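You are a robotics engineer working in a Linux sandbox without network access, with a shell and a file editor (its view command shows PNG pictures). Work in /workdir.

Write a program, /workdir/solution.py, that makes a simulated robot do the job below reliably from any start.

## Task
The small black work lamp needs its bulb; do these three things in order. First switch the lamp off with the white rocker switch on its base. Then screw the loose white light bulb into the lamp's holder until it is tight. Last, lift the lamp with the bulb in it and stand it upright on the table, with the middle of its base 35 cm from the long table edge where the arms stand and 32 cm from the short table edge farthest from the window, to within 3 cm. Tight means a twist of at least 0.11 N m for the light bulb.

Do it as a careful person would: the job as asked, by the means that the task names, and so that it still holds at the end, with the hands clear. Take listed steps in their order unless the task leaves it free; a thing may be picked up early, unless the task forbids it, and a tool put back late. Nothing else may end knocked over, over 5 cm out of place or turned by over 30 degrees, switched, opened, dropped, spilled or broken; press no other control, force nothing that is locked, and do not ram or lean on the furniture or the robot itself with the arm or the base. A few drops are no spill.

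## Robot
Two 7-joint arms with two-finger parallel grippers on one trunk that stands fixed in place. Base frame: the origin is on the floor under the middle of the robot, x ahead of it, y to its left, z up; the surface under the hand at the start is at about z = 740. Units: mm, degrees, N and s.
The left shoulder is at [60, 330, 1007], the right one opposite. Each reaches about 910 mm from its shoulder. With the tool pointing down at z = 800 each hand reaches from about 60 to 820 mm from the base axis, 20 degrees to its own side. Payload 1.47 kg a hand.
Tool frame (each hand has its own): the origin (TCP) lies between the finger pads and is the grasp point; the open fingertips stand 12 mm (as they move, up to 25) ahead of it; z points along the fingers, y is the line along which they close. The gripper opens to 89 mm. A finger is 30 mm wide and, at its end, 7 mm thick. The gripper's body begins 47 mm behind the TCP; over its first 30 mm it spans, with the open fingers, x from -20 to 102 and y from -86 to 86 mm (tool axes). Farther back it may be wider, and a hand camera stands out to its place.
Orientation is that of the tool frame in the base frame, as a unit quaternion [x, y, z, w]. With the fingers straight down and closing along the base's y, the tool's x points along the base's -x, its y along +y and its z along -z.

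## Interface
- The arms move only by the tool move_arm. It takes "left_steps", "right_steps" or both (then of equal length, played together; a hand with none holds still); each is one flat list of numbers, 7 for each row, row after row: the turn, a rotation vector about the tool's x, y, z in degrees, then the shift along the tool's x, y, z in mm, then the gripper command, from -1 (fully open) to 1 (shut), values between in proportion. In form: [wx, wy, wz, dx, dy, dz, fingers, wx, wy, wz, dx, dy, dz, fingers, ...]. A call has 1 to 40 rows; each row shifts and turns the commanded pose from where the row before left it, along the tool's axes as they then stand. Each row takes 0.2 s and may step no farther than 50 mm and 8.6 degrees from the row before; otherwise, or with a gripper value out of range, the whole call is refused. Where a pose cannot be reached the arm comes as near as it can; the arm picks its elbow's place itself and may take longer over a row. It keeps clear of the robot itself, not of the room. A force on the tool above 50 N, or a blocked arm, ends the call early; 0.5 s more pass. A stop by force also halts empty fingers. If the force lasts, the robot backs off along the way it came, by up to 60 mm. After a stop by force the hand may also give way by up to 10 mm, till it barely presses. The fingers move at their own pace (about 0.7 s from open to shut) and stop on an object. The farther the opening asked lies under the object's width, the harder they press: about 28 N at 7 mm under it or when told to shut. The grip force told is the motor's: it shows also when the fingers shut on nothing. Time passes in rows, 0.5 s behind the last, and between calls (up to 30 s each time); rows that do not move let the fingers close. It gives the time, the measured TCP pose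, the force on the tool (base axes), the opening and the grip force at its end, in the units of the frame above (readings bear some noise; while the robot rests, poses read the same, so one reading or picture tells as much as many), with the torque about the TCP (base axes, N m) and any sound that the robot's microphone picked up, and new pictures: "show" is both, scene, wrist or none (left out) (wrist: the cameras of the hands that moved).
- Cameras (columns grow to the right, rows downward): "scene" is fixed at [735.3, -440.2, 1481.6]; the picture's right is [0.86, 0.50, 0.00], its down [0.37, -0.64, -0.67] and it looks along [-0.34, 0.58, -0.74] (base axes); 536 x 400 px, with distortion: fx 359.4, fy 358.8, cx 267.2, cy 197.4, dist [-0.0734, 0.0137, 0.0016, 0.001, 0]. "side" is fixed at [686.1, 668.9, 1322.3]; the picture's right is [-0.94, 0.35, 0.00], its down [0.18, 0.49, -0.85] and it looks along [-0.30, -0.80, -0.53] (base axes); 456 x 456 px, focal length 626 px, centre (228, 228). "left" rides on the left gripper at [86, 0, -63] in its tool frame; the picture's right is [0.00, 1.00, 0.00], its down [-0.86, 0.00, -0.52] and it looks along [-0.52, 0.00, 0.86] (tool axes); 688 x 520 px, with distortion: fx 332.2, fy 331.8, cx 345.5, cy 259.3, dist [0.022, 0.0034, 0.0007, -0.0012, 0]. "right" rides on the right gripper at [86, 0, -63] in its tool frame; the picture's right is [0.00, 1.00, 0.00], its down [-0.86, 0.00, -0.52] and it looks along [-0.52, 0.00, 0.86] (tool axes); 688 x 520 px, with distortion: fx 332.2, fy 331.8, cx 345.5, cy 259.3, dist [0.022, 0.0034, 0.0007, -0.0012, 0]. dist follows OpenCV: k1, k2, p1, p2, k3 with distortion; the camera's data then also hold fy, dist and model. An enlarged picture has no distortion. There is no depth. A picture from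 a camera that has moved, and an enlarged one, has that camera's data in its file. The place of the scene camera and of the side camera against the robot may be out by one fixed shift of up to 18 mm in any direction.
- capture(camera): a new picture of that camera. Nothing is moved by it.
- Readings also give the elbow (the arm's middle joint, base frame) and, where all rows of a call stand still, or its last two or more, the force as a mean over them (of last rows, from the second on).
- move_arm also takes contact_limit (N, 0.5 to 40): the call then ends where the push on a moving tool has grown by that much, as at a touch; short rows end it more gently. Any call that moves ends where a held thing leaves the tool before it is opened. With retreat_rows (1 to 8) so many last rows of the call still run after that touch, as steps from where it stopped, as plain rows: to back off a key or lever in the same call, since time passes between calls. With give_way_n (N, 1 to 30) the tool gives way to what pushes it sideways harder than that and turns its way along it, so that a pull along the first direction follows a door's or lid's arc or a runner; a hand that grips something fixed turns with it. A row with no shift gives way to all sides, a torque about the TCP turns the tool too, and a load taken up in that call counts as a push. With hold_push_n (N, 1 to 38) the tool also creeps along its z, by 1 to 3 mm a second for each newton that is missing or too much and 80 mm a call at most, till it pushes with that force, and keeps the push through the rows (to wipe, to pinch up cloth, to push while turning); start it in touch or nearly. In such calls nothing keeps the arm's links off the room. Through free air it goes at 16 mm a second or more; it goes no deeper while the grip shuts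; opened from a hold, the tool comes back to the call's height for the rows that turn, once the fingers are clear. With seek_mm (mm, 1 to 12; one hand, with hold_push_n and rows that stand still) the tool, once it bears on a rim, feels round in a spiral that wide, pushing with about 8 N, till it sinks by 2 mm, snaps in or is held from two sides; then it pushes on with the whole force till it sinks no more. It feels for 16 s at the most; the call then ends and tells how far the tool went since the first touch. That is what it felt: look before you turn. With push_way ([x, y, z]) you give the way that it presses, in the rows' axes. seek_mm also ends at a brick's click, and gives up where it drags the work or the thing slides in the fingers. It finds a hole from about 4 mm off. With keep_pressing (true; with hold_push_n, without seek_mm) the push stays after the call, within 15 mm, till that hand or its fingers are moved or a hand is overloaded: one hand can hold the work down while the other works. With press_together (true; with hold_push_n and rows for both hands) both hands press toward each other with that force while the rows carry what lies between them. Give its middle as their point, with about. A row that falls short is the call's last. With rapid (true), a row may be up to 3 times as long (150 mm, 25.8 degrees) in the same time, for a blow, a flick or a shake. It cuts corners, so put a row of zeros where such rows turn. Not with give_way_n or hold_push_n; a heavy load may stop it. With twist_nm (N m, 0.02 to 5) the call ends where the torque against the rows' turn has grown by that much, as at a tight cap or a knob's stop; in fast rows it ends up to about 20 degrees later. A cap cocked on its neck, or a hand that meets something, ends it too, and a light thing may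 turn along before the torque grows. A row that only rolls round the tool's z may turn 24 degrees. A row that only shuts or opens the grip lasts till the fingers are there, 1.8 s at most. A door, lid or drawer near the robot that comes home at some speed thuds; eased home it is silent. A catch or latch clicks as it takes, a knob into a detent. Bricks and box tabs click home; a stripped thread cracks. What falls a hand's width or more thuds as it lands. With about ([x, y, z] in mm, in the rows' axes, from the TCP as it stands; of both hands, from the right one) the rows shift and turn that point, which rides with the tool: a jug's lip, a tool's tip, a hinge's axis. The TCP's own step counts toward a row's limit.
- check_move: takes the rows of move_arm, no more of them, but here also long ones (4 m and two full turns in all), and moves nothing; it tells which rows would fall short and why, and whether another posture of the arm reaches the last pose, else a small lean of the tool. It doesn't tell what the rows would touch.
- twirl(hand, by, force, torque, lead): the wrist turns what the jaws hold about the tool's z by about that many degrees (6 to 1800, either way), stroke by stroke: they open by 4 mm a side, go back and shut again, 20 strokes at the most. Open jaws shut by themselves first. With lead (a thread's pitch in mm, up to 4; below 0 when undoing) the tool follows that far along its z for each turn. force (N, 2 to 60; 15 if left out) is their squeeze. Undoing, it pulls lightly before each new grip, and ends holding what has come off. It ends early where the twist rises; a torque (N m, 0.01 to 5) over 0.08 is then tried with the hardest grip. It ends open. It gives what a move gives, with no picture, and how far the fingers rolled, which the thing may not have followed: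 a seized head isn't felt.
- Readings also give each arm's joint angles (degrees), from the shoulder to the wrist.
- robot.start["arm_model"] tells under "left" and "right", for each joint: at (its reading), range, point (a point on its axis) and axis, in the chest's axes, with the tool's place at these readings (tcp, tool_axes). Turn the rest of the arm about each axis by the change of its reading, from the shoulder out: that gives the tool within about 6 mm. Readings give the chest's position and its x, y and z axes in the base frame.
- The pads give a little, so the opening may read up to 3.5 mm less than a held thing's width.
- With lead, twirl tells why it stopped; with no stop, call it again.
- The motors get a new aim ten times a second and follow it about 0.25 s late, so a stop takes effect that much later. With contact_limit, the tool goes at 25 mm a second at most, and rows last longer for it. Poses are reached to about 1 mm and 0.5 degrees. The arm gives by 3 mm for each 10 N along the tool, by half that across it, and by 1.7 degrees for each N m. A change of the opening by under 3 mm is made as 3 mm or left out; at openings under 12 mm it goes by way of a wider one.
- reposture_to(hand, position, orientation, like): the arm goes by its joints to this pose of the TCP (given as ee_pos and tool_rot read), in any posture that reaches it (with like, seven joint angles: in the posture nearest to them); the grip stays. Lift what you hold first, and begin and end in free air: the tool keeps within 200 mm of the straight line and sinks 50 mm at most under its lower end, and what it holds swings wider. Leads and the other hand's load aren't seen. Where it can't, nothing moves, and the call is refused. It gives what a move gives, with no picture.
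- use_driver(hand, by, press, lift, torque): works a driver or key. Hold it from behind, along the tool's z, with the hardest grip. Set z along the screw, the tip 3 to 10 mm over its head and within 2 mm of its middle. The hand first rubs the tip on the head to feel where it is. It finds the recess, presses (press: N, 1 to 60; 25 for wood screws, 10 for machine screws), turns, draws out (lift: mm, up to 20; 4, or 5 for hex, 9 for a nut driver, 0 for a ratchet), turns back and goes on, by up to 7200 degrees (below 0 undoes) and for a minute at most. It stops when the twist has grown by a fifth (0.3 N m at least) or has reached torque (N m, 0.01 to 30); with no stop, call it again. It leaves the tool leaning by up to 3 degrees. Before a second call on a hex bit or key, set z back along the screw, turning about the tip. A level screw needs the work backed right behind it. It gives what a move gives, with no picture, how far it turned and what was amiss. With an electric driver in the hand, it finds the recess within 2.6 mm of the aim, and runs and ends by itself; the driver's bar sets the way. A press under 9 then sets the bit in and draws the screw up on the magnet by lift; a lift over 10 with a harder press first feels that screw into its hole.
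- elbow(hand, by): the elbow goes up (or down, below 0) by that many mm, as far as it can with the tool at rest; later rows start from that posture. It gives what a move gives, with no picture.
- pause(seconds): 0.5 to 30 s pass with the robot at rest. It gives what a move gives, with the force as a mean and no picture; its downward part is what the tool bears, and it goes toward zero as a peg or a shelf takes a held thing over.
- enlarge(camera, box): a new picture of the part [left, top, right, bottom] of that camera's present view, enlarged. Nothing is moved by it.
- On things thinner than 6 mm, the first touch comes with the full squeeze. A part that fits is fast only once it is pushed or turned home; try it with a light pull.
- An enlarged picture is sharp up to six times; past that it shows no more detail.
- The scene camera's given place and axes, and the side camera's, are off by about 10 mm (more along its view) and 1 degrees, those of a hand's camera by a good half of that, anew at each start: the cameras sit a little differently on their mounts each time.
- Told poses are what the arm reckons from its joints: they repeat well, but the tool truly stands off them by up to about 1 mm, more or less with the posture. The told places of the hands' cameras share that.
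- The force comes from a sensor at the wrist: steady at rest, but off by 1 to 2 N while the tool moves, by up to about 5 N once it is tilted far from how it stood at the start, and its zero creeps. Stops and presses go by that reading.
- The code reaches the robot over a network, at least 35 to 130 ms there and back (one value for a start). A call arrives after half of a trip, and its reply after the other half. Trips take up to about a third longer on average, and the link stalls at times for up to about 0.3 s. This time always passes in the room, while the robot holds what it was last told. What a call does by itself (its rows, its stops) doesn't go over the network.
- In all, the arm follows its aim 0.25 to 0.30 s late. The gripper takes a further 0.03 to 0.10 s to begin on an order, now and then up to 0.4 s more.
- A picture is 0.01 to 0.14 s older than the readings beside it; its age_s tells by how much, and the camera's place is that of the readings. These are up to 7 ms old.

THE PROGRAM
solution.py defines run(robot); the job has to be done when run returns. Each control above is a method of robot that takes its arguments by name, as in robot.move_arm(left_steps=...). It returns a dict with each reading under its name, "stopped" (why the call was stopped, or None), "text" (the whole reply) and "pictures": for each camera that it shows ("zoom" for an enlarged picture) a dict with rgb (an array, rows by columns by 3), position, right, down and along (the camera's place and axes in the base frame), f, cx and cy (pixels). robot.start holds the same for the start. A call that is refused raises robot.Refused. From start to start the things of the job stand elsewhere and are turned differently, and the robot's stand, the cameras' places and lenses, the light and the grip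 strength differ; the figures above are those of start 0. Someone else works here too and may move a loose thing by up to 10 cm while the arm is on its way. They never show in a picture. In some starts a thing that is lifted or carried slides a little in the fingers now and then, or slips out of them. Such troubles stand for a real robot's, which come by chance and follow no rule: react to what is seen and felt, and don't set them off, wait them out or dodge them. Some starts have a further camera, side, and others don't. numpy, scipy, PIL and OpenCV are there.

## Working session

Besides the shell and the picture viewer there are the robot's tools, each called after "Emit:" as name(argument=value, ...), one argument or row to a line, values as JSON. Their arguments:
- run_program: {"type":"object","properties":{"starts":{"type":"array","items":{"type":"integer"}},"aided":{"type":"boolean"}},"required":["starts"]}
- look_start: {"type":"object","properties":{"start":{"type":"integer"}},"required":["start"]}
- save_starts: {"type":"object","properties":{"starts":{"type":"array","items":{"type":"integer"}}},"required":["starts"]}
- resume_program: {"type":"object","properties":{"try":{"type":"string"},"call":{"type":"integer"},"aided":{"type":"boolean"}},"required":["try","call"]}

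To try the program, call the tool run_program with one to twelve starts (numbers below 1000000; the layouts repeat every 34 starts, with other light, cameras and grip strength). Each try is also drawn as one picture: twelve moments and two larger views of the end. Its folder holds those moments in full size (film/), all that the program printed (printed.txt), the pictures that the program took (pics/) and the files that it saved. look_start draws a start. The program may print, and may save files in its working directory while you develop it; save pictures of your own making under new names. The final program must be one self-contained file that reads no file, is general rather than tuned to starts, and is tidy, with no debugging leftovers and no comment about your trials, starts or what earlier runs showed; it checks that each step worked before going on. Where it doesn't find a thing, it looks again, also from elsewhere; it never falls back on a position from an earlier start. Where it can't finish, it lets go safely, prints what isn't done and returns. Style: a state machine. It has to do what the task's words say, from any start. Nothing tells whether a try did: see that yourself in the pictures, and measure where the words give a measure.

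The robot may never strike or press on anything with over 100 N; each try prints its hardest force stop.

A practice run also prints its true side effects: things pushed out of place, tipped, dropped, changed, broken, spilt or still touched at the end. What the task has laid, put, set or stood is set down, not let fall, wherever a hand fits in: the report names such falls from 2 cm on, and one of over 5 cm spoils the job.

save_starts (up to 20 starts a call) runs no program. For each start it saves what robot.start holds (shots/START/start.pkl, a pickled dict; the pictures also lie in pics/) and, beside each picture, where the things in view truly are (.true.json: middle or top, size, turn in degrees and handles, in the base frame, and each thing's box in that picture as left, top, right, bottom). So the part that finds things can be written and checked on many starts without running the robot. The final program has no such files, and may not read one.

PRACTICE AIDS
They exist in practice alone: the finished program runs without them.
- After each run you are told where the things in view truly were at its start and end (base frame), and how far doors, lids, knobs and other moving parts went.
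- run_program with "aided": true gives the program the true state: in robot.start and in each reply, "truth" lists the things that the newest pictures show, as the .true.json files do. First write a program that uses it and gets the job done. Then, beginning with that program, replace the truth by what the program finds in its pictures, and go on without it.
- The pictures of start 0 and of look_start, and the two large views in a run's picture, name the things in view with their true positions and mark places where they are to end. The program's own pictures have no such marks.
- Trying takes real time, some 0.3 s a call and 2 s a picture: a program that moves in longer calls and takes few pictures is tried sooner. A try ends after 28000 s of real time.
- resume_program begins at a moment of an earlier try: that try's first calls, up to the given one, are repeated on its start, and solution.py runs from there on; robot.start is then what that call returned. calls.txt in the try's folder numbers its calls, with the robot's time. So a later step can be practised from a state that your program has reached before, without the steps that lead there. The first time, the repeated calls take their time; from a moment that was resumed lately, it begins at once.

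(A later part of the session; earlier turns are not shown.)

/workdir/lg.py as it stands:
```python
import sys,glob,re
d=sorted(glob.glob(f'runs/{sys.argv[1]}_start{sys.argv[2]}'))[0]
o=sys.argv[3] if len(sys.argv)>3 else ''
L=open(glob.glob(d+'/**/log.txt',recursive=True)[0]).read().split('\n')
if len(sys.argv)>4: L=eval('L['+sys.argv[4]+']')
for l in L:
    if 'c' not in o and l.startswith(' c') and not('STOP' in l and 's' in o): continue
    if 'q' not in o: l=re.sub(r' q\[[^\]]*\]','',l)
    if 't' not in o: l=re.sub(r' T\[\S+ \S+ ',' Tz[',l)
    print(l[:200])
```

Emit:
run_program(
  starts=[704178,294788,836618,409648,896125,779449,947723,834506],
  aided=true,
)

```text
start 704178: the program ran to its end; ended at 383 s after 207 calls; force stops 0; side effects: none; picture: runs/029_start704178/film.png
truly, at the start (base frame, mm): lamp switch middle [512.0, 123.0, 758.0], turned to 10.0 degrees (shut -10.0, open 10.0); work lamp middle [535.0, 131.0, 790.0], turned -75.0 degrees; table corner top [530.0, -20.0, 740.0], turned -90.0 degrees; lamp plug middle [530.0, 284.0, 806.0], turned 0.0 degrees; lamp cord middle [468.0, 235.0, 746.0]; light bulb middle [500.0, 0.0, 792.0], turned -90.0 degrees; reset button middle [722.0, -37.0, 1074.0], slid to -0.0 (shut 0.0, open 2.0); fan speed button middle [717.0, -14.0, 1073.0], slid to -0.0 (shut 0.0, open 2.0); bit case lid middle [649.0, 286.0, 759.0], turned to -0.0 degrees (shut 0.0, open 150.0); power button middle [721.0, 17.0, 1073.0], slid to -0.0 (shut 0.0, open 2.0); bit case middle [648.0, 286.0, 748.0], turned -50.0 degrees; memory stick middle [527.0, -90.0, 744.0], turned -10.0 degrees; memory stick middle [527.0, -151.0, 744.0], turned 8.0 degrees; memory stick middle [535.0, -121.0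, 744.0], turned -1.0 degrees; cable tie middle [715.0, 261.0, 742.0], turned -90.0 degrees; tester switch middle [562.0, -305.0, 771.0], turned to -10.0 degrees (shut -10.0, open 10.0)
truly, at the end (base frame, mm): lamp switch middle [505.0, 14.0, 758.0], turned to -10.0 degrees (shut -10.0, open 10.0); work lamp middle [530.0, 17.0, 790.0], turned -88.0 degrees; table corner top [530.0, -20.0, 740.0], turned -90.0 degrees; front spare board slot left latch middle [483.0, -560.0, 796.0], turned to 35.0 degrees (shut 0.0, open 35.0); rear spare board slot left latch middle [497.0, -565.0, 797.0], turned to 0.0 degrees (shut 0.0, open 35.0); lamp plug middle [530.0, 284.0, 806.0], turned 0.0 degrees; speed dial middle [564.0, -354.0, 777.0], turned to 0.0 degrees (shut 0.0, open 270.0); processor middle [500.0, -465.0, 746.0], turned -82.0 degrees; coin cell clip middle [563.0, -581.0, 793.0], turned to 0.0 degrees (shut 0.0, open 35.0); chip tray middle [500.0, -465.0, 743.0], turned -82.0 degrees; memory module middle [497.0, -635.0, 804.0], turned -90.0 degrees; coin cell middle [575.0, -581.0, 790.0], turned -90.0 degrees; block battery middle [575.0, -402.0, 753.0], turned -90.0 degrees; tester switch middle [562.0, -305.0, 771.0], turned to -10.0 degrees (shut -10.0, open 10.0); fan tester middle [575.0, -352.0, 758.0], turned -90.0 degrees; socket plate middle [550.0, -635.0, 792.0], turned to -0.0 degrees (shut 0.0, open 110.0)
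truly, parts that move: lamp switch turns from -10 (shut) to 10 (open) degrees: 10 at the start, -10 to 10 on the way, -10 at the end; reset button slides from 0 (shut) to 2 (open) mm: -0 at the start, -0 to -0 on the way, -0 at the end; fan speed button slides from 0 (shut) to 2 (open) mm: -0 at the start, -0 to -0 on the way, -0 at the end; bit case lid turns from 0 (shut) to 150 (open) degrees: -0 at the start, -0 to -0 on the way, -0 at the end; power button slides from 0 (shut) to 2 (open) mm: -0 at the start, -0 to -0 on the way, -0 at the end; tester switch turns from -10 (shut) to 10 (open) degrees: -10 at the start, -10 to -10 on the way, -10 at the end; speed dial turns from 0 (shut) to 270 (open) degrees: 0 at the start, 0 to 0 on the way, 0 at the end; front computer slot left latch turns from 0 (shut) to 35 (open) degrees: 0 at the start, 0 to 0 on the way, 0 at the end
lift_lamp: the lamp slid in the fingers
The job is done.

start 294788: the program ran to its end; ended at 863 s after 383 calls; force stops 3, the hardest at 55 N; side effects: lamp tipped; picture: runs/029_start294788/film.png
truly, at the start (base frame, mm): lamp switch middle [617.0, 77.0, 758.0], turned to 10.0 degrees (shut -10.0, open 10.0); work lamp middle [598.0, 92.0, 790.0], turned 47.0 degrees; table corner top [630.0, -120.0, 740.0], turned -90.0 degrees; light bulb middle [600.0, -100.0, 792.0], turned -90.0 degrees; lamp plug middle [630.0, 184.0, 806.0], turned 0.0 degrees; lamp cord middle [580.0, 90.0, 775.0]; memory stick middle [627.0, -190.0, 744.0], turned -10.0 degrees; fan speed button middle [817.0, -114.0, 1073.0], slid to -0.0 (shut 0.0, open 2.0); reset button middle [822.0, -137.0, 1074.0], slid to -0.0 (shut 0.0, open 2.0); memory stick middle [635.0,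 -221.0, 744.0], turned -1.0 degrees; memory stick middle [627.0, -251.0, 744.0], turned 8.0 degrees; power button middle [821.0, -83.0, 1073.0], slid to -0.0 (shut 0.0, open 2.0); bit case lid middle [749.0, 186.0, 759.0], turned to -0.0 degrees (shut 0.0, open 150.0); bit case middle [748.0, 186.0, 748.0], turned -50.0 degrees; tester switch middle [662.0, -405.0, 771.0], turned to -10.0 degrees (shut -10.0, open 10.0)
truly, at the end (base frame, mm): lamp switch middle [461.0, 99.0, 792.0], turned to -10.0 degrees (shut -10.0, open 10.0); work lamp middle [490.0, 77.0, 775.0], turned -166.0 degrees; table corner top [630.0, -120.0, 740.0], turned -90.0 degrees; speed dial middle [664.0, -454.0, 777.0], turned to 0.0 degrees (shut 0.0, open 270.0); tester switch middle [662.0, -405.0, 771.0], turned to -10.0 degrees (shut -10.0, open 10.0); processor middle [600.0, -565.0, 746.0], turned -82.0 degrees; front spare board slot left latch middle [583.0, -660.0, 796.0], turned to 35.0 degrees (shut 0.0, open 35.0); chip tray middle [600.0, -565.0, 743.0], turned -82.0 degrees; fan tester middle [675.0, -452.0, 758.0], turned -90.0 degrees; rear spare board slot left latch middle [597.0, -665.0, 797.0], turned to 0.0 degrees (shut 0.0, open 35.0); block battery middle [675.0, -502.0, 753.0], turned -90.0 degrees; lamp plug middle [630.0, 184.0, 806.0], turned 0.0 degrees; memory stick middle [627.0, -251.0, 744.0], turned 8.0 degrees; coin cell clip middle [663.0, -681.0, 793.0], turned to 0.0 degrees (shut 0.0, open 35.0); memory module middle [597.0, -735.0, 804.0], turned -90.0 degrees; coin cell middle [675.0, -681.0, 790.0], turned -90.0 degrees
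truly, parts that move: lamp switch turns from -10 (shut) to 10 (open) degrees: 10 at the start, -10 to 10 on the way, -10 at the end; fan speed button slides from 0 (shut) to 2 (open) mm: -0 at the start, -0 to -0 on the way, -0 at the end; reset button slides from 0 (shut) to 2 (open) mm: -0 at the start, -0 to -0 on the way, -0 at the end; power button slides from 0 (shut) to 2 (open) mm: -0 at the start, -0 to -0 on the way, -0 at the end; bit case lid turns from 0 (shut) to 150 (open) degrees: -0 at the start, -0 to -0 on the way, -0 at the end; tester switch turns from -10 (shut) to 10 (open) degrees: -10 at the start, -10 to -10 on the way, -10 at the end; front radiator screw turns from 720 (shut) to 0 (open) degrees: 720 at the start, 720 to 720 on the way, 720 at the end; case fan rotor turns from 0 (shut) to 360 (open) degrees: -0 at the start, -0 to -0 on the way, -0 at the end
lift_lamp: the lamp slid in the fingers
carry_lamp: the lamp was held back on its way
carry_lamp: the lamp was held back on its way
lift_lamp: the holder is not between the fingers
recover: the left hand did not get there (stopped in row 11 (left hand): the force on the tool passed its limit at 55 N (the readings are from after the stop); the commanded pose is now the measured one)
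study_lamp: the lamp is not where it was expected
study_lamp: the right hand did not get there (stopped in row 12 (right hand): the force on the tool passed its limit at 50 N (the readings are from after the stop); the commanded pose is now the measured one)
study_lamp: the lamp is not where it was expected
study_lamp: the lamp is not where it was expected
study_lamp: the right hand did not get there (stopped in row 12 (right hand): the force on the tool passed its limit at 50 N (the readings are from after the stop); the commanded pose is now the measured one)
study_lamp: the lamp is not where it was expected
recover: the right hand did not get there (out of reach)
Not done: screwing the bulb in, standing the lamp at its place.

start 836618: the program ran to its end; ended at 412 s after 239 calls; force stops 0; side effects: none; picture: runs/029_start836618/film.png
truly, at the start (base frame, mm): lamp switch middle [564.0, 130.0, 758.0], turned to 10.0 degrees (shut -10.0, open 10.0); work lamp middle [571.0, 107.0, 790.0], turned -168.0 degrees; table corner top [530.0, -20.0, 740.0], turned -90.0 degrees; lamp plug middle [530.0, 284.0, 806.0], turned 0.0 degrees; lamp cord middle [541.0, 195.0, 746.0]; light bulb middle [500.0, 0.0, 792.0], turned -90.0 degrees; fan speed button middle [717.0, -14.0, 1073.0], slid to -0.0 (shut 0.0, open 2.0); reset button middle [722.0, -37.0, 1074.0], slid to -0.0 (shut 0.0, open 2.0); power button middle [721.0, 17.0, 1073.0], slid to -0.0 (shut 0.0, open 2.0); bit case lid middle [649.0, 286.0, 759.0], turned to -0.0 degrees (shut 0.0, open 150.0); bit case middle [648.0, 286.0, 748.0], turned -50.0 degrees; memory stick middle [527.0, -90.0, 744.0], turned -10.0 degrees; memory stick middle [535.0, -121.0, 744.0],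 turned -1.0 degrees; memory stick middle [527.0, -151.0, 744.0], turned 8.0 degrees; cable tie middle [715.0, 261.0, 742.0], turned -90.0 degrees; tester switch middle [562.0, -305.0, 771.0], turned to -10.0 degrees (shut -10.0, open 10.0)
truly, at the end (base frame, mm): lamp switch middle [513.0, 31.0, 758.0], turned to -10.0 degrees (shut -10.0, open 10.0); work lamp middle [532.0, 14.0, 790.0], turned -136.0 degrees; table corner top [530.0, -20.0, 740.0], turned -90.0 degrees; lamp plug middle [530.0, 284.0, 806.0], turned 0.0 degrees; speed dial middle [564.0, -354.0, 777.0], turned to 0.0 degrees (shut 0.0, open 270.0); processor middle [500.0, -465.0, 746.0], turned -82.0 degrees; chip tray middle [500.0, -465.0, 743.0], turned -82.0 degrees; memory module middle [497.0, -635.0, 804.0], turned -90.0 degrees; coin cell middle [575.0, -581.0, 790.0], turned -90.0 degrees; block battery middle [575.0, -402.0, 753.0], turned -90.0 degrees; tester switch middle [562.0, -305.0, 771.0], turned to -10.0 degrees (shut -10.0, open 10.0); fan tester middle [575.0, -352.0, 758.0], turned -90.0 degrees; socket plate middle [550.0, -635.0, 792.0], turned to -0.0 degrees (shut 0.0, open 110.0); spare mainboard middle [555.0, -635.0, 803.0], turned -90.0 degrees; lever catch middle [529.0, -673.0, 795.0], slid to 0.0 (shut 0.0, open 8.0); socket lever middle [548.0, -667.0, 792.0], turned to -0.0 degrees (shut 0.0, open 110.0)
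truly, parts that move: lamp switch turns from -10 (shut) to 10 (open) degrees: 10 at the start, -10 to 10 on the way, -10 at the end; fan speed button slides from 0 (shut) to 2 (open) mm: -0 at the start, -0 to -0 on the way, -0 at the end; reset button slides from 0 (shut) to 2 (open) mm: -0 at the start, -0 to -0 on the way, -0 at the end; power button slides from 0 (shut) to 2 (open) mm: -0 at the start, -0 to -0 on the way, -0 at the end; bit case lid turns from 0 (shut) to 150 (open) degrees: -0 at the start, -0 to -0 on the way, -0 at the end; tester switch turns from -10 (shut) to 10 (open) degrees: -10 at the start, -10 to -10 on the way, -10 at the end; speed dial turns from 0 (shut) to 270 (open) degrees: 0 at the start, 0 to 0 on the way, 0 at the end; front computer slot left latch turns from 0 (shut) to 35 (open) degrees: 0 at the start, 0 to 0 on the way, 0 at the end
The job is done.

start 409648: the program ran to its end; ended at 426 s after 210 calls; force stops 0; side effects: none; picture: runs/029_start409648/film.png
truly, at the start (base frame, mm): lamp switch middle [619.0, 4.0, 758.0], turned to 10.0 degrees (shut -10.0, open 10.0); work lamp middle [597.0, 16.0, 790.0], turned 57.0 degrees; table corner top [580.0, -120.0, 740.0], turned -90.0 degrees; lamp plug middle [580.0, 184.0, 806.0], turned 0.0 degrees; lamp cord middle [556.0, 53.0, 747.0]; light bulb middle [550.0, -100.0, 792.0], turned -90.0 degrees; bit case lid middle [699.0, 186.0, 759.0], turned to -0.0 degrees (shut 0.0, open 150.0); bit case middle [698.0, 186.0, 748.0], turned -50.0 degrees; fan speed button middle [767.0, -114.0, 1073.0], slid to -0.0 (shut 0.0, open 2.0); reset button middle [772.0, -137.0, 1074.0], slid to -0.0 (shut 0.0, open 2.0); power button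 middle [771.0, -83.0, 1073.0], slid to -0.0 (shut 0.0, open 2.0); memory stick middle [577.0, -190.0, 744.0], turned -10.0 degrees; memory stick middle [585.0, -221.0, 744.0], turned -1.0 degrees; memory stick middle [577.0, -251.0, 744.0], turned 8.0 degrees
truly, at the end (base frame, mm): lamp switch middle [556.0, -87.0, 758.0], turned to -10.0 degrees (shut -10.0, open 10.0); work lamp middle [580.0, -84.0, 790.0], turned -87.0 degrees; table corner top [580.0, -120.0, 740.0], turned -90.0 degrees; speed dial middle [614.0, -454.0, 777.0], turned to 0.0 degrees (shut 0.0, open 270.0); tester switch middle [612.0, -405.0, 771.0], turned to -10.0 degrees (shut -10.0, open 10.0); fan tester middle [625.0, -452.0, 758.0], turned -90.0 degrees; processor middle [550.0, -565.0, 746.0], turned -82.0 degrees; block battery middle [625.0, -502.0, 753.0], turned -90.0 degrees; chip tray middle [550.0, -565.0, 743.0], turned -82.0 degrees; front spare board slot left latch middle [533.0, -660.0, 796.0], turned to 35.0 degrees (shut 0.0, open 35.0); rear spare board slot left latch middle [547.0, -665.0, 797.0], turned to 0.0 degrees (shut 0.0, open 35.0); lamp plug middle [580.0, 184.0, 806.0], turned 0.0 degrees; memory stick middle [577.0, -251.0, 744.0], turned 8.0 degrees; coin cell clip middle [613.0, -681.0, 793.0], turned to 0.0 degrees (shut 0.0, open 35.0); coin cell middle [625.0, -681.0, 790.0], turned -90.0 degrees; memory module middle [547.0, -735.0, 804.0], turned -90.0 degrees
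truly, parts that move: lamp switch turns from -10 (shut) to 10 (open) degrees: 10 at the start, -10 to 10 on the way, -10 at the end; bit case lid turns from 0 (shut) to 150 (open) degrees: -0 at the start, -0 to -0 on the way, -0 at the end; fan speed button slides from 0 (shut) to 2 (open) mm: -0 at the start, -0 to -0 on the way, -0 at the end; reset button slides from 0 (shut) to 2 (open) mm: -0 at the start, -0 to -0 on the way, -0 at the end; power button slides from 0 (shut) to 2 (open) mm: -0 at the start, -0 to -0 on the way, -0 at the end; tester switch turns from -10 (shut) to 10 (open) degrees: -10 at the start, -10 to -10 on the way, -10 at the end; speed dial turns from 0 (shut) to 270 (open) degrees: 0 at the start, 0 to 0 on the way, 0 at the end; front computer slot left latch turns from 0 (shut) to 35 (open) degrees: 0 at the start, 0 to 0 on the way, 0 at the end
The job is done.

start 896125: the program ran to its end; ended at 499 s after 265 calls; force stops 0; side effects: none; picture: runs/029_start896125/film.png
truly, at the start (base frame, mm): lamp switch middle [654.0, 27.0, 758.0], turned to 10.0 degrees (shut -10.0, open 10.0); work lamp middle [630.0, 32.0, 790.0], turned 75.0 degrees; table corner top [630.0, -120.0, 740.0], turned -90.0 degrees; light bulb middle [600.0, -100.0, 792.0], turned -90.0 degrees; memory stick middle [627.0, -190.0, 744.0], turned -10.0 degrees; memory stick middle [627.0, -251.0, 744.0], turned 8.0 degrees; memory stick middle [635.0, -221.0, 744.0], turned -1.0 degrees; lamp plug middle [630.0, 184.0, 806.0], turned 0.0 degrees; fan speed button middle [817.0, -114.0, 1073.0], slid to -0.0 (shut 0.0, open 2.0); reset button middle [822.0, -137.0, 1074.0], slid to -0.0 (shut 0.0, open 2.0); tester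 switch middle [662.0, -405.0, 771.0], turned to -10.0 degrees (shut -10.0, open 10.0); power button middle [821.0, -83.0, 1073.0], slid to -0.0 (shut 0.0, open 2.0); lamp cord middle [606.0, 58.0, 747.0]; speed dial middle [664.0, -454.0, 777.0], turned to 0.0 degrees (shut 0.0, open 270.0)
truly, at the end (base frame, mm): lamp switch middle [604.0, -89.0, 758.0], turned to -10.0 degrees (shut -10.0, open 10.0); work lamp middle [628.0, -87.0, 790.0], turned -89.0 degrees; table corner top [630.0, -120.0, 740.0], turned -90.0 degrees; speed dial middle [664.0, -454.0, 777.0], turned to 0.0 degrees (shut 0.0, open 270.0); tester switch middle [662.0, -405.0, 771.0], turned to -10.0 degrees (shut -10.0, open 10.0); processor middle [600.0, -565.0, 746.0], turned -82.0 degrees; front spare board slot left latch middle [583.0, -660.0, 796.0], turned to 35.0 degrees (shut 0.0, open 35.0); chip tray middle [600.0, -565.0, 743.0], turned -82.0 degrees; fan tester middle [675.0, -452.0, 758.0], turned -90.0 degrees; rear spare board slot left latch middle [597.0, -665.0, 797.0], turned to 0.0 degrees (shut 0.0, open 35.0); block battery middle [675.0, -502.0, 753.0], turned -90.0 degrees; memory stick middle [627.0, -251.0, 744.0], turned 8.0 degrees; lamp plug middle [630.0, 184.0, 806.0], turned 0.0 degrees; coin cell clip middle [663.0, -681.0, 793.0], turned to 0.0 degrees (shut 0.0, open 35.0); memory module middle [597.0, -735.0, 804.0], turned -90.0 degrees; coin cell middle [675.0, -681.0, 790.0], turned -90.0 degrees
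truly, parts that move: lamp switch turns from -10 (shut) to 10 (open) degrees: 10 at the start, -10 to 10 on the way, -10 at the end; fan speed button slides from 0 (shut) to 2 (open) mm: -0 at the start, -0 to -0 on the way, -0 at the end; reset button slides from 0 (shut) to 2 (open) mm: -0 at the start, -0 to -0 on the way, -0 at the end; tester switch turns from -10 (shut) to 10 (open) degrees: -10 at the start, -10 to -10 on the way, -10 at the end; power button slides from 0 (shut) to 2 (open) mm: -0 at the start, -0 to -0 on the way, -0 at the end; speed dial turns from 0 (shut) to 270 (open) degrees: 0 at the start, 0 to 0 on the way, 0 at the end; bit case lid turns from 0 (shut) to 150 (open) degrees: -0 at the start, -0 to -0 on the way, -0 at the end; socket plate turns from 0 (shut) to 110 (open) degrees: -0 at the start, -0 to -0 on the way, -0 at the end
The job is done.

start 779449: the program ran to its end; ended at 399 s after 217 calls; force stops 0; side effects: none; picture: runs/029_start779449/film.png
truly, at the start (base frame, mm): lamp switch middle [607.0, 86.0, 758.0], turned to 10.0 degrees (shut -10.0, open 10.0); work lamp middle [588.0, 102.0, 790.0], turned 44.0 degrees; table corner top [630.0, -70.0, 740.0], turned -90.0 degrees; lamp plug middle [630.0, 234.0, 806.0], turned 0.0 degrees; lamp cord middle [566.0, 131.0, 747.0]; light bulb middle [600.0, -50.0, 792.0], turned -90.0 degrees; fan speed button middle [817.0, -64.0, 1073.0], slid to -0.0 (shut 0.0, open 2.0); memory stick middle [627.0, -140.0, 744.0], turned -10.0 degrees; reset button middle [822.0, -87.0, 1074.0], slid to -0.0 (shut 0.0, open 2.0)
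truly, at the end (base frame, mm): lamp switch middle [613.0, -48.0, 758.0], turned to -10.0 degrees (shut -10.0, open 10.0); work lamp middle [629.0, -29.0, 790.0], turned -45.0 degrees; table corner top [630.0, -70.0, 740.0], turned -90.0 degrees; front spare board slot left latch middle [583.0, -610.0, 796.0], turned to 35.0 degrees (shut 0.0, open 35.0); rear spare board slot left latch middle [597.0, -615.0, 797.0], turned to 0.0 degrees (shut 0.0, open 35.0); speed dial middle [664.0, -404.0, 777.0], turned to 0.0 degrees (shut 0.0, open 270.0); processor middle [600.0, -515.0, 746.0], turned -82.0 degrees; chip tray middle [600.0, -515.0, 743.0], turned -82.0 degrees; tester switch middle [662.0, -355.0, 771.0], turned to -10.0 degrees (shut -10.0, open 10.0); lamp plug middle [630.0, 234.0, 806.0], turned 0.0 degrees; block battery middle [675.0, -452.0, 753.0], turned -90.0 degrees; fan tester middle [675.0, -402.0, 758.0], turned -90.0 degrees; memory module middle [597.0, -685.0, 804.0], turned -90.0 degrees; coin cell clip middle [663.0, -631.0, 793.0], turned to 0.0 degrees (shut 0.0, open 35.0); coin cell middle [675.0, -631.0, 790.0], turned -90.0 degrees; socket plate middle [650.0, -685.0, 792.0], turned to -0.0 degrees (shut 0.0, open 110.0)
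truly, parts that move: lamp switch turns from -10 (shut) to 10 (open) degrees: 10 at the start, -10 to 10 on the way, -10 at the end; fan speed button slides from 0 (shut) to 2 (open) mm: -0 at the start, -0 to -0 on the way, -0 at the end; reset button slides from 0 (shut) to 2 (open) mm: -0 at the start, -0 to -0 on the way, -0 at the end; power button slides from 0 (shut) to 2 (open) mm: -0 at the start, -0 to -0 on the way, -0 at the end; bit case lid turns from 0 (shut) to 150 (open) degrees: -0 at the start, -0 to -0 on the way, -0 at the end; tester switch turns from -10 (shut) to 10 (open) degrees: -10 at the start, -10 to -10 on the way, -10 at the end; speed dial turns from 0 (shut) to 270 (open) degrees: 0 at the start, 0 to 0 on the way, 0 at the end; front computer slot left latch turns from 0 (shut) to 35 (open) degrees: 0 at the start, 0 to 0 on the way, 0 at the end
The job is done.

start 947723: the program ran to its end; ended at 1053 s after 498 calls; force stops 0; side effects: none; picture: runs/029_start947723/film.png
truly, at the start (base frame, mm): lamp switch middle [575.0, 86.0, 758.0], turned to 10.0 degrees (shut -10.0, open 10.0); work lamp middle [599.0, 91.0, 790.0], turned -83.0 degrees; table corner top [530.0, -70.0, 740.0], turned -90.0 degrees; lamp plug middle [530.0, 234.0, 806.0], turned 0.0 degrees; light bulb middle [500.0, -50.0, 792.0], turned -90.0 degrees; lamp cord middle [498.0, 170.0, 746.0]; fan speed button middle [717.0, -64.0, 1073.0], slid to -0.0 (shut 0.0, open 2.0); reset button middle [722.0, -87.0, 1074.0], slid to -0.0 (shut 0.0, open 2.0); power button middle [721.0, -33.0, 1073.0], slid to -0.0 (shut 0.0, open 2.0); memory stick middle [527.0, -140.0, 744.0], turned -10.0 degrees; memory stick middle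 [535.0, -171.0, 744.0], turned -1.0 degrees; bit case lid middle [649.0, 236.0, 759.0], turned to -0.0 degrees (shut 0.0, open 150.0); memory stick middle [527.0, -201.0, 744.0], turned 8.0 degrees; bit case middle [648.0, 236.0, 748.0], turned -50.0 degrees; front radiator screw middle [778.0, -182.0, 989.0], turned to 720.0 degrees (shut 720.0, open 0.0); tester switch middle [562.0, -355.0, 771.0], turned to -10.0 degrees (shut -10.0, open 10.0)
truly, at the end (base frame, mm): lamp switch middle [513.0, -95.0, 764.0], turned to -10.0 degrees (shut -10.0, open 10.0); work lamp middle [536.0, -100.0, 796.0], turned -117.0 degrees; table corner top [530.0, -70.0, 740.0], turned -90.0 degrees; speed dial middle [564.0, -404.0, 777.0], turned to 0.0 degrees (shut 0.0, open 270.0); tester switch middle [562.0, -355.0, 771.0], turned to -10.0 degrees (shut -10.0, open 10.0); front spare board slot left latch middle [483.0, -610.0, 796.0], turned to 35.0 degrees (shut 0.0, open 35.0); rear spare board slot left latch middle [497.0, -615.0, 797.0], turned to 0.0 degrees (shut 0.0, open 35.0); processor middle [500.0, -515.0, 746.0], turned -82.0 degrees; block battery middle [575.0, -452.0, 753.0], turned -90.0 degrees; chip tray middle [500.0, -515.0, 743.0], turned -82.0 degrees; fan tester middle [575.0, -402.0, 758.0], turned -90.0 degrees; lamp plug middle [530.0, 234.0, 806.0], turned 1.0 degrees; coin cell clip middle [563.0, -631.0, 793.0], turned to 0.0 degrees (shut 0.0, open 35.0); coin cell middle [575.0, -631.0, 790.0], turned -90.0 degrees; memory module middle [497.0, -685.0, 804.0], turned -90.0 degrees; socket plate middle [550.0, -685.0, 792.0], turned to -0.0 degrees (shut 0.0, open 110.0)
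truly, parts that move: lamp switch turns from -10 (shut) to 10 (open) degrees: 10 at the start, -10 to 10 on the way, -10 at the end; fan speed button slides from 0 (shut) to 2 (open) mm: -0 at the start, -0 to -0 on the way, -0 at the end; reset button slides from 0 (shut) to 2 (open) mm: -0 at the start, -0 to -0 on the way, -0 at the end; power button slides from 0 (shut) to 2 (open) mm: -0 at the start, -0 to -0 on the way, -0 at the end; bit case lid turns from 0 (shut) to 150 (open) degrees: -0 at the start, -0 to -0 on the way, -0 at the end; front radiator screw turns from 720 (shut) to 0 (open) degrees: 720 at the start, 720 to 720 on the way, 720 at the end; tester switch turns from -10 (shut) to 10 (open) degrees: -10 at the start, -10 to -10 on the way, -10 at the end; speed dial turns from 0 (shut) to 270 (open) degrees: 0 at the start, 0 to 0 on the way, 0 at the end
lift_lamp: the lamp slid in the fingers
carry_lamp: the lamp was held back on its way
carry_lamp: the lamp was held back on its way
carry_lamp: the lamp was held back on its way
carry_lamp: the lamp was held back on its way
carry_lamp: the lamp was held back on its way
carry_lamp: the lamp was held back on its way
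carry_lamp: the lamp was held back on its way
carry_lamp: the lamp was held back on its way
inspect_lamp: the lamp is not where it was expected
study_lamp: the lamp is not where it was expected
study_lamp: the lamp is not where it was expected
Not done: screwing the bulb in, standing the lamp at its place.

start 834506: the program ran to its end; ended at 513 s after 308 calls; force stops 0; side effects: none; picture: runs/029_start834506/film.png
truly, at the start (base frame, mm): lamp switch middle [640.0, -1.0, 758.0], turned to 10.0 degrees (shut -10.0, open 10.0); work lamp middle [663.0, 7.0, 790.0], turned -77.0 degrees; table corner top [630.0, -120.0, 740.0], turned -90.0 degrees; light bulb middle [600.0, -100.0, 792.0], turned -90.0 degrees; lamp plug middle [630.0, 184.0, 806.0], turned 0.0 degrees; memory stick middle [627.0, -190.0, 744.0], turned -10.0 degrees; lamp cord middle [580.0, 116.0, 746.0]; memory stick middle [627.0, -251.0, 744.0], turned 8.0 degrees; memory stick middle [635.0, -221.0, 744.0], turned -1.0 degrees; fan speed button middle [817.0, -114.0, 1073.0], slid to -0.0 (shut 0.0, open 2.0); reset button middle [822.0, -137.0, 1074.0], slid to -0.0 (shut 0.0, open 2.0); power button middle [821.0, -83.0, 1073.0], slid to -0.0 (shut 0.0, open 2.0); tester switch middle [662.0, -405.0, 771.0], turned to -10.0 degrees (shut -10.0, open 10.0)
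truly, at the end (base frame, mm): lamp switch middle [603.0, -86.0, 758.0], turned to -10.0 degrees (shut -10.0, open 10.0); work lamp middle [628.0, -83.0, 790.0], turned -88.0 degrees; table corner top [630.0, -120.0, 740.0], turned -90.0 degrees; speed dial middle [664.0, -454.0, 777.0], turned to 0.0 degrees (shut 0.0, open 270.0); tester switch middle [662.0, -405.0, 771.0], turned to -10.0 degrees (shut -10.0, open 10.0); processor middle [600.0, -565.0, 746.0], turned -82.0 degrees; front spare board slot left latch middle [583.0, -660.0, 796.0], turned to 35.0 degrees (shut 0.0, open 35.0); chip tray middle [600.0, -565.0, 743.0], turned -82.0 degrees; fan tester middle [675.0, -452.0, 758.0], turned -90.0 degrees; rear spare board slot left latch middle [597.0, -665.0, 797.0], turned to 0.0 degrees (shut 0.0, open 35.0); block battery middle [675.0, -502.0, 753.0], turned -90.0 degrees; memory stick middle [627.0, -251.0, 744.0], turned 8.0 degrees; lamp plug middle [630.0, 184.0, 806.0], turned 0.0 degrees; memory module middle [597.0, -735.0, 804.0], turned -90.0 degrees; coin cell middle [675.0, -681.0, 790.0], turned -90.0 degrees; memory stick middle [635.0, -221.0, 744.0], turned -1.0 degrees
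truly, parts that move: lamp switch turns from -10 (shut) to 10 (open) degrees: 10 at the start, -10 to 10 on the way, -10 at the end; fan speed button slides from 0 (shut) to 2 (open) mm: -0 at the start, -0 to -0 on the way, -0 at the end; reset button slides from 0 (shut) to 2 (open) mm: -0 at the start, -0 to -0 on the way, -0 at the end; power button slides from 0 (shut) to 2 (open) mm: -0 at the start, -0 to -0 on the way, -0 at the end; tester switch turns from -10 (shut) to 10 (open) degrees: -10 at the start, -10 to -10 on the way, -10 at the end; bit case lid turns from 0 (shut) to 150 (open) degrees: -0 at the start, -0 to -0 on the way, -0 at the end; front radiator screw turns from 720 (shut) to 0 (open) degrees: 720 at the start, 720 to 720 on the way, 720 at the end; speed dial turns from 0 (shut) to 270 (open) degrees: 0 at the start, 0 to 0 on the way, 0 at the end
The job is done.
```

```bash
cd /workdir; python dg.py 029 | cut -c1-200 | grep -v "study_lamp\|held back"; python lg.py 029 947723 c | awk '/== lift_lamp/{n++} n>=1 && n<=3' | grep -v "TRUTH light\|fit BULB\|rocker\|place \|obs\|option . *lean.* cam180" | cut -c1-135 | awk '/== survey/{s=1} /== inspect_lamp|== lift_lamp/{s=0} !s' | head -90
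```

```text
029 294788(L8) str6/723 rel549.0 H151.8 walk2/-9.0 tilt95 unw -159 car8 rock -1.29 0.33 0.35 0.42 0.39 0.23 0.45 like .93 .26 .97 .80 low stuL0.16 finB0.16 F11
      !! awkward left [18 42 18 69 -24 88 -32]
      !! lift_lamp: the lamp slid in the fingers
      !! lift_lamp: the holder is not between the fingers
      !! recover: the left hand did not get there (stopped in row 11 (left hand): the force on the tool passed its l
        TRUTH other reset button [822.0, -137.0, 1074.0] [821.0, -134.0, 1074.0]
      !! recover: the right hand did not get there (out of reach)
      !! Not done: screwing the bulb in, standing the lamp at its place.
029 409648(L16) str6/720 rel720.0 H153.4 walk1/-2.0 tilt1 unw -168 car8 rock -1.31 0.25 0.27 0.33 0.15 like .95 .21 .97 .78 low finB0.2 lifL0.55 F15
029 704178(L4) str8/721 rel719.0 H153.5 walk2/-3.0 tilt1 unw -38 car4 rock -0.89 0.32 0.30 0.30 0.26 like .95 .55 .99 .65 low finB0.22 lifL0.32 F11
      !! lift_lamp: the lamp slid in the fingers
029 779449(L33) str6/722 rel716.0 H153.8 walk4/-6.0 tilt1 unw -156 car5 rock -1.44 0.37 0.33 0.40 like .83 .24 .95 .78 low finB0.2 lifL0.77 F19
      !! awkward left [72 47 -54 85 18 64 -39]
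      !! awkward left [9 42 29 71 -27 91 -21]
029 834506(L10) str18/711 rel712.0 H153.7 walk0/0.0 tilt0 unw -34 car3 rock -1.21 0.45 0.37 0.29 like .91 .25 .95 .81 low finB0.24 griB0.75 F10
      !! awkward left [78 36 -53 104 38 38 34]
      !! awkward right [37 53 -29 56 44 80 78]
029 836618(L14) str12/715 rel715.0 H153.9 walk2/0.0 tilt0 unw 56 car3 rock -0.76 0.34 0.30 0.24 like .85 .29 .98 .67 low finB0.2 griB0.78 F12
029 896125(L21) str12/722 rel714.0 H154.0 walk5/-7.0 tilt1 unw -186 car7 rock -1.07 0.31 0.35 0.34 0.30 like .83 .30 .93 .83 low finB0.36 carL0.78 F11
029 947723(L7) str18/714 rel713.0 H150.9 walk1/0.0 tilt10 unw -28 car14 rock -1.15 0.32 0.27 0.24 0.30 0.23 0.29 0.27 0.27 0.21 0.26 like .94 .25 .99 .75 low finB0.18 insL0.3 F9
      !! lift_lamp: the lamp slid in the fingers
      !! inspect_lamp: the lamp is not where it was expected
      !! Not done: screwing the bulb in, standing the lamp at its place.
== lift_lamp cpu66 mem351
 c294 move_ l n8 t468 [426.3 124.1 1050.1] F[0.2 0.0 -0.4] Tz[0.010] w88.8 
 c295 move_ l n13 t471 [464.6 438.6 1050.9] F[0.1 -0.2 -0.5] Tz[0.000] w88.8 
 c296 move_ r n5 t473 [481.3 -261.9 969.7] F[-0.1 -0.1 0.7] Tz[0.030] w72.0 
 c297 move_ r n40 conta=12.00 t481 [500.8 -89.0 892.4] F[0.1 -0.1 -0.1] Tz[0.000] w72.0 
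 c298 move_ r n40 conta=12.00 t490 [519.3 85.2 815.6] F[-0.1 0.0 0.1] Tz[-0.020] w72.0 
  option right lean65 side183 cam183 None gaps [37 0 6] cpu67
  fit LAMP [600.8 91.0 739.2] ax[-0.0 0.1] sup0.82/151 pic 45
  height 151.8
 c300 move_ r n16 conta=12.00 t495 [598.2 90.7 818.6] F[-0.3 0.0 0.5] Tz[-0.020] w72.0 
 c301 move_ r n1 t497 [598.5 90.2 818.7] F[-0.1 0.3 0.5] Tz[-0.070] w36.3 
 c302 move_ r n6 t499 [598.7 90.4 860.1] F[0.1 0.2 -5.9] Tz[-0.050] w36.3 
  TRUTH work lamp [599.0, 91.0, 831.0] yaw -83.0 tilt 0
  fit LAMP [604.2 92.8 781.8] ax[0.8 -0.1] sup0.53/129 pic 46
  fit LAMP [596.8 98.2 782.4] ax[2.2 -5.9] sup0.44/118 pic 46
!! lift_lamp: the lamp slid in the fingers
== recover cpu70 mem351
== set_lamp_down cpu70 mem351
 c304 move_ r n26 conta=10.00 t507 [599.2 91.3 818.8] F[0.0 -0.1 -2.3] Tz[-0.010] w36.3 STOP stopped in row 26 (right hand): the force 
  TRUTH work lamp [600.0, 92.0, 790.0] yaw -83.0 tilt 0
 c305 move_ r n1 t509 [599.2 91.3 818.8] F[-0.1 -0.1 0.3] Tz[-0.010] w72.0 
 c306 move_ r n16 conta=12.00 t512 [520.2 86.9 818.3] F[0.1 0.1 0.1] Tz[-0.030] w72.0 
== inspect_lamp cpu70 mem351
 c307 move_ r n11 t516 [371.8 -48.7 1051.3] F[0.2 0.1 0.9] Tz[-0.050] w72.0 
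 c308 move_ r n13 t520 [464.3 -438.9 1052.0] F[-0.2 0.1 0.3] Tz[0.070] w72.0 
 c309 move_ l n13 t523 [587.9 50.1 953.2] F[-0.5 -0.6 0.1] Tz[0.010] w88.8 
 c310 move_ l n8 conta=12.00 t525 [588.7 54.4 913.9] F[0.0 0.2 -0.2] Tz[0.000] w88.8 
  option left lean1 side255 cam255 None gaps [22 25 163] cpu71
  fit LAMP [599.9 91.9 739.7] ax[-0.1 -0.1] sup0.82/175 pic 48
  height 153.8
== lift_lamp cpu72 mem351
 c313 move_ l n7 t529 [432.1 135.3 1049.9] F[0.2 0.2 -0.7] Tz[0.000] w88.8 
 c314 move_ l n9 t532 [465.2 438.9 1049.9] F[-0.2 -0.2 -0.3] Tz[0.000] w88.8 
 c315 move_ r n3 t533 [476.0 -332.6 1005.3] F[-0.1 0.3 0.3] Tz[0.020] w72.0 
 c316 move_ r n40 conta=12.00 t542 [493.1 -157.7 927.3] F[-0.1 -0.2 0.4] Tz[0.040] w72.0 
 c317 move_ r n40 conta=12.00 t550 [510.2 18.8 849.0] F[-0.2 -0.2 0.1] Tz[0.000] w72.0 
 c318 move_ r n16 conta=12.00 t554 [517.0 89.0 818.4] F[-0.2 -0.1 -0.1] Tz[-0.020] w72.0 
  option right lean65 side182 cam182 None gaps [37 0 6] cpu73
  fit LAMP [601.1 92.2 739.4] ax[0.2 0.2] sup0.85/151 pic 49
  height 151.9
 c320 move_ r n17 conta=12.00 t559 [599.8 89.9 817.0] F[-0.3 0.1 0.2] Tz[-0.040] w72.0 
 c321 move_ r n1 t560 [598.9 92.3 818.4] F[-0.1 0.0 0.3] Tz[-0.030] w72.0 
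 c322 move_ r n1 t561 [599.7 91.1 818.2] F[0.0 -0.2 0.5] Tz[-0.010] w72.0 
 c323 move_ r n1 t563 [598.8 91.0 818.3] F[-0.6 0.7 0.4] Tz[-0.050] w36.3 
 c324 move_ r n6 t564 [600.4 90.9 860.5] F[0.0 0.0 -5.9] Tz[-0.030] w36.3 
  TRUTH work lamp [601.0, 91.0, 833.0] yaw -83.0 tilt 0
  fit LAMP [605.9 93.3 782.4] ax[0.5 0.4] sup0.53/128 pic 50
  fit LAMP [595.7 92.3 781.9] ax[4.9 0.4] sup0.58/125 pic 50
== carry_lamp cpu76 mem351
 c326 move_ r n8 conta=3.50 t570 [589.4 56.5 860.7] F[-0.1 0.4 -5.8] Tz[-0.080] w36.3 
  TRUTH work lamp [591.0, 57.0, 833.0] yaw -84.0 tilt 0
  fit LAMP [593.3 59.6 778.6] ax[3.8 -0.8] sup0.61/128 pic 51
== carry_lamp cpu76 mem351
 c328 move_ r n8 conta=3.50 t572 [581.3 19.0 860.7] F[0.0 -0.2 -6.0] Tz[0.010] w36.3 
  TRUTH work lamp [582.0, 19.0, 833.0] yaw -85.0 tilt 0
  fit LAMP [585.7 20.4 778.6] ax[3.5 -0.4] sup0.60/126 pic 52
  fit LAMP [583.8 20.0 781.7] ax[0.1 0.2] sup0.86/123 pic 52
== carry_lamp cpu79 mem351
 c330 move_ r n8 conta=3.50 t578 [571.9 -18.9 861.6] F[0.1 1.2 -5.9] Tz[-0.120] w36.3 
  TRUTH work lamp [573.0, -19.0, 834.0] yaw -86.0 tilt 0
  fit LAMP [574.8 -18.2 782.2] ax[0.1 0.1] sup0.85/132 pic 53
== carry_lamp cpu79 mem351
 c332 move_ r n8 conta=3.50 t580 [562.6 -57.3 860.7] F[-0.1 1.2 -5.9] Tz[-0.140] w36.3 
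  TRUTH work lamp [564.0, -57.0, 833.0] yaw -86.0 tilt 0
  fit LAMP [565.1 -55.7 781.4] ax[0.1 -0.1] sup0.91/131 pic 54
== carry_lamp cpu80 mem351
 c334 move_ r n8 conta=3.50 t583 [552.5 -96.3 861.0] F[0.2 2.0 -6.1] Tz[-0.140] w36.3 
  TRUTH work lamp [554.0, -96.0, 833.0] yaw -86.0 tilt 0
  fit LAMP [555.3 -95.3 781.6] ax[0.1 0.2] sup0.87/132 pic 55
== carry_lamp cpu80 mem351
 c336 move_ r n8 conta=3.50 t586 [546.2 -117.1 861.5] F[0.4 4.3 -6.2] Tz[-0.220] w36.3 STOP stopped in row 8 (right hand): the force on
  TRUTH work lamp [547.0, -117.0, 833.0] yaw -87.0 tilt 1
  fit LAMP [548.2 -115.0 782.1] ax[0.4 -0.6] sup0.86/132 pic 56
 c338 move_ r n4 t588 [552.4 -102.3 860.9] F[0.1 1.6 -5.8] Tz[-0.110] w36.3 
  TRUTH work lamp [553.0, -103.0, 833.0] yaw -86.0 tilt 0
!! carry_lamp: the lamp was held back on its way
== recover cpu81 mem351
== set_lamp_down cpu81 mem351
 c339 move_ r n26 conta=10.00 t593 [551.7 -102.3 826.1] F[0.7 1.4 -2.9] Tz[-0.090] w36.3 STOP stopped in row 22 (right hand): the force
  TRUTH work lamp [553.0, -103.0, 798.0] yaw -86.0 tilt 1
 c340 move_ r n1 t594 [552.1 -103.2 826.2] F[0.2 -0.2 0.6] Tz[-0.010] w72.0 
  TRUTH work lamp [554.0, -98.0, 794.0] yaw -108.0 tilt 6
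 c341 move_ r n16 conta=12.00 t598 [472.0 -101.0 826.1] F[0.1 -0.1 0.1] Tz[-0.020] w72.0 
== inspect_lamp cpu81 mem351
 c342 move_ r n36 conta=12.00 t607 [536.4 -161.2 907.7] F[0.2 0.0 0.7] Tz[-0.020] w88.8 
  option right lean9 side255 cam255 None gaps [68 36 154] cpu82
  fit LAMP [553.6 -103.6 743.5] ax[1.0 6.1] sup0.93/150 pic 58
  height 153.7
== lift_lamp cpu82 mem351
 c345 move_ r n6 t611 [454.9 -190.3 1048.5] F[0.2 0.0 0.2] Tz[-0.010] w88.8 
```

```bash
cd /workdir && grep -h "goal" runs/029_start947723/log.txt | head -2; python lg.py 029 294788 c | awk '/== lift_lamp/{n++} n>=1' | grep -v "TRUTH light\|fit BULB\|place \|obs\|option . *lean.* cam180" | cut -c1-125 | grep -v "^ c.*w88\|^ c.*w72.0 $" | head -100; grep -h "goal" runs/029_start294788/log.txt | head -2
```

```text
  goal [532.3 -178.7 740.0] unwind -28
== lift_lamp cpu55 mem337
  option left lean65 side252 cam252 None gaps [56 0 6] cpu57
  fit LAMP [600.2 91.2 740.3] ax[-0.3 0.5] sup0.91/152 pic 33
  height 153.1
 c159 move_ l n17 conta=12.00 t329 [598.6 91.4 816.9] F[-1.9 -2.8 -0.4] Tz[0.130] w72.4 
  TRUTH work lamp [597.0, 110.0, 790.0] yaw 13.0 tilt 0
 c160 move_ l n1 t330 [599.7 92.2 818.2] F[-1.9 -2.5 -0.6] Tz[0.100] w72.4 
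 c161 move_ l n1 t336 [599.5 91.4 817.4] F[-1.7 -3.1 -1.1] Tz[0.070] w40.9 
  TRUTH work lamp [607.0, 110.0, 791.0] yaw 19.0 tilt 1
 c162 move_ l n6 t338 [600.4 93.2 860.6] F[-0.4 -0.7 -5.8] Tz[0.000] w40.9 
  TRUTH work lamp [608.0, 111.0, 834.0] yaw 17.0 tilt 5
  fit LAMP [605.4 91.6 779.5] ax[1.2 0.9] sup0.39/132 pic 34
  fit LAMP [612.4 97.4 782.6] ax[-6.3 4.1] sup0.35/127 pic 34
!! lift_lamp: the lamp slid in the fingers
== recover cpu61 mem339
== set_lamp_down cpu61 mem339
 c164 move_ l n26 conta=10.00 t347 [600.9 88.9 817.5] F[-1.4 -4.8 8.1] Tz[0.120] w40.9 
  TRUTH work lamp [609.0, 108.0, 791.0] yaw 19.0 tilt 1
  TRUTH work lamp [609.0, 108.0, 790.0] yaw 17.0 tilt 0
 c166 move_ l n16 conta=12.00 t352 [576.3 16.0 811.2] F[0.3 -0.4 0.1] Tz[0.040] w71.6 
== inspect_lamp cpu61 mem339
  option left lean9 side240 cam240 None gaps [128 36 154] cpu62
  fit LAMP [610.2 108.8 739.4] ax[-0.3 -0.2] sup0.81/139 pic 36
  height 153.4
  rocker [289.00 0.42]
== lift_lamp cpu62 mem339
 c172 move_ l n4 t368 [534.4 61.8 1001.1] F[0.4 -0.7 0.0] Tz[0.090] w71.6 
 c173 move_ l n40 conta=12.00 t377 [560.0 46.2 826.7] F[0.1 -0.3 0.1] Tz[0.030] w71.6 
 c174 move_ l n2 conta=12.00 t378 [560.3 45.4 817.1] F[0.1 -0.5 0.2] Tz[0.030] w71.6 
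  option left lean65 side232 cam232 None gaps [27 0 6] cpu64
  fit LAMP [611.0 108.7 740.2] ax[-0.2 0.5] sup0.85/151 pic 37
  height 152.7
  TRUTH work lamp [609.0, 114.0, 792.0] yaw 9.0 tilt 2
 c177 move_ l n1 t384 [609.3 109.0 817.9] F[-2.9 -3.2 -0.7] Tz[0.100] w72.4 
  TRUTH work lamp [610.0, 115.0, 792.0] yaw 9.0 tilt 3
 c178 move_ l n1 t390 [609.7 108.0 818.6] F[-2.4 -4.0 -0.3] Tz[0.070] w40.9 
  TRUTH work lamp [618.0, 115.0, 793.0] yaw 10.0 tilt 4
 c179 move_ l n6 t392 [611.1 111.0 859.0] F[-0.5 -0.5 -5.9] Tz[0.060] w40.9 
  TRUTH work lamp [619.0, 118.0, 834.0] yaw 10.0 tilt 6
  fit LAMP [612.6 105.1 780.4] ax[1.4 -0.2] sup0.40/132 pic 38
  fit LAMP [617.3 113.0 783.5] ax[3.6 4.3] sup0.60/108 pic 38
== carry_lamp cpu69 mem342
 c181 move_ l n8 conta=3.50 t398 [611.6 93.7 861.4] F[-0.8 -0.1 -5.9] Tz[0.040] w40.9 
  TRUTH work lamp [622.0, 97.0, 836.0] yaw -12.0 tilt 6
  fit LAMP [618.7 93.5 786.5] ax[6.0 3.6] sup0.87/119 pic 39
== carry_lamp cpu69 mem342
 c183 move_ l n8 conta=3.50 t400 [615.3 61.3 861.2] F[-1.0 0.3 -6.2] Tz[0.070] w40.9 
  TRUTH work lamp [626.0, 60.0, 835.0] yaw -32.0 tilt 6
  fit LAMP [622.1 58.7 786.0] ax[6.8 1.8] sup0.77/121 pic 40
== carry_lamp cpu70 mem342
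 c185 move_ l n8 conta=3.50 t403 [619.5 23.3 860.3] F[-1.1 1.6 -6.7] Tz[0.060] w40.9 
  TRUTH work lamp [629.0, 20.0, 835.0] yaw -46.0 tilt 6
  fit LAMP [625.9 20.2 785.3] ax[6.7 -0.5] sup0.83/121 pic 41
== carry_lamp cpu70 mem342
 c187 move_ l n8 conta=3.50 t406 [622.9 -0.7 856.5] F[-1.3 3.1 -7.6] Tz[0.120] w40.9 STOP stopped in row 8 (left hand): the f
  TRUTH work lamp [632.0, -6.0, 831.0] yaw -54.0 tilt 7
  fit LAMP [628.4 -5.2 781.5] ax[7.0 -1.1] sup0.81/120 pic 42
 c189 move_ l n4 t408 [620.0 16.5 861.0] F[-0.9 0.5 -6.2] Tz[0.050] w40.9 
  TRUTH work lamp [630.0, 13.0, 835.0] yaw -48.0 tilt 6
!! carry_lamp: the lamp was held back on its way
== recover cpu70 mem342
== set_lamp_down cpu70 mem342
 c190 move_ l n26 conta=10.00 t414 [619.4 16.0 815.8] F[-2.8 -0.9 5.0] Tz[0.010] w40.9 
  TRUTH work lamp [630.0, 12.0, 790.0] yaw -48.0 tilt 0
 c191 move_ l n1 t415 [619.1 15.7 815.9] F[-1.7 -1.1 -0.3] Tz[0.010] w71.6 
  TRUTH work lamp [634.0, 13.0, 790.0] yaw -54.0 tilt 0
 c192 move_ l n17 conta=12.00 t419 [539.8 25.3 812.7] F[-0.3 0.3 0.0] Tz[-0.070] w71.6 
== inspect_lamp cpu71 mem342
  option left lean9 side165 cam165 None gaps [101 36 154] cpu71
  fit LAMP [636.6 13.3 739.1] ax[-0.2 -0.1] sup0.84/144 pic 44
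  height 154.3
  rocker [219.00 0.39]
== lift_lamp cpu72 mem342
 c197 move_ l n24 conta=12.00 t434 [560.9 -11.7 818.9] F[-0.1 0.1 0.4] Tz[-0.030] w71.6 
  option left lean55 side198 cam198 None gaps [93 0 25] cpu73
  fit LAMP [639.1 13.5 740.8] ax[-2.1 -0.3] sup0.81/162 pic 45
  height 152.3
  TRUTH work lamp [642.0, 16.0, 790.0] yaw -65.0 tilt 0
  TRUTH work lamp [644.0, 16.0, 790.0] yaw -67.0 tilt 0
 c201 move_ l n1 t445 [637.3 12.7 818.5] F[0.7 -0.9 0.0] Tz[-0.050] w40.9 
  TRUTH work lamp [648.0, 14.0, 790.0] yaw -70.0 tilt 0
 c202 move_ l n6 t447 [636.1 14.4 858.4] F[-0.8 1.3 -6.1] Tz[-0.060] w40.9 
  TRUTH work lamp [646.0, 16.0, 830.0] yaw -70.0 tilt 0
  fit LAMP [648.7 15.5 782.0] ax[-1.1 -0.5] sup0.71/142 pic 46
== carry_lamp cpu74 mem345
 c204 move_ l n8 conta=3.50 t450 [635.6 -1.2 857.5] F[-1.5 3.1 -7.8] Tz[0.070] w40.9 STOP stopped in row 8 (left hand): the f
  TRUTH work lamp [646.0, -2.0, 829.0] yaw -85.0 tilt 1
  fit LAMP [648.8 -2.9 780.2] ax[-1.5 -0.4] sup0.65/150 pic 47
 c206 move_ l n4 t452 [636.4 9.8 859.7] F[-0.9 1.1 -6.4] Tz[0.000] w40.9 
  TRUTH work lamp [647.0, 11.0, 832.0] yaw -74.0 tilt 1
!! carry_lamp: the lamp was held back on its way
== recover cpu74 mem345
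== set_lamp_down cpu74 mem345
 c207 move_ l n25 conta=10.00 t458 [635.9 9.2 818.1] F[-4.0 0.7 8.0] Tz[-0.070] w40.9 
  TRUTH work lamp [647.0, 10.0, 790.0] yaw -73.0 tilt 0
 c208 move_ l n1 t459 [635.9 9.0 818.3] F[-0.5 -0.3 0.5] Tz[-0.070] w71.6 
== inspect_lamp cpu75 mem345
  option right lean9 side270 cam270 None gaps [60 36 154] cpu75
  fit LAMP [647.7 11.4 739.5] ax[0.0 -0.2] sup0.83/158 pic 49
  height 153.7
  goal [631.8 -82.3 740.0] unwind -159
```

```bash
cd /workdir && python vf.py 029 294788 7,11,33,34,41,45 3 500; ls runs/029_start294788/film | head -20; grep -h "lamp cord" runs/*/printed.txt | head -1
```

```text
00_0s.png
01_45s.png
02_74s.png
03_112s.png
04_157s.png
05_196s.png
06_276s.png
07_347s.png
08_489s.png
09_678s.png
10_759s.png
11_863s.png
```

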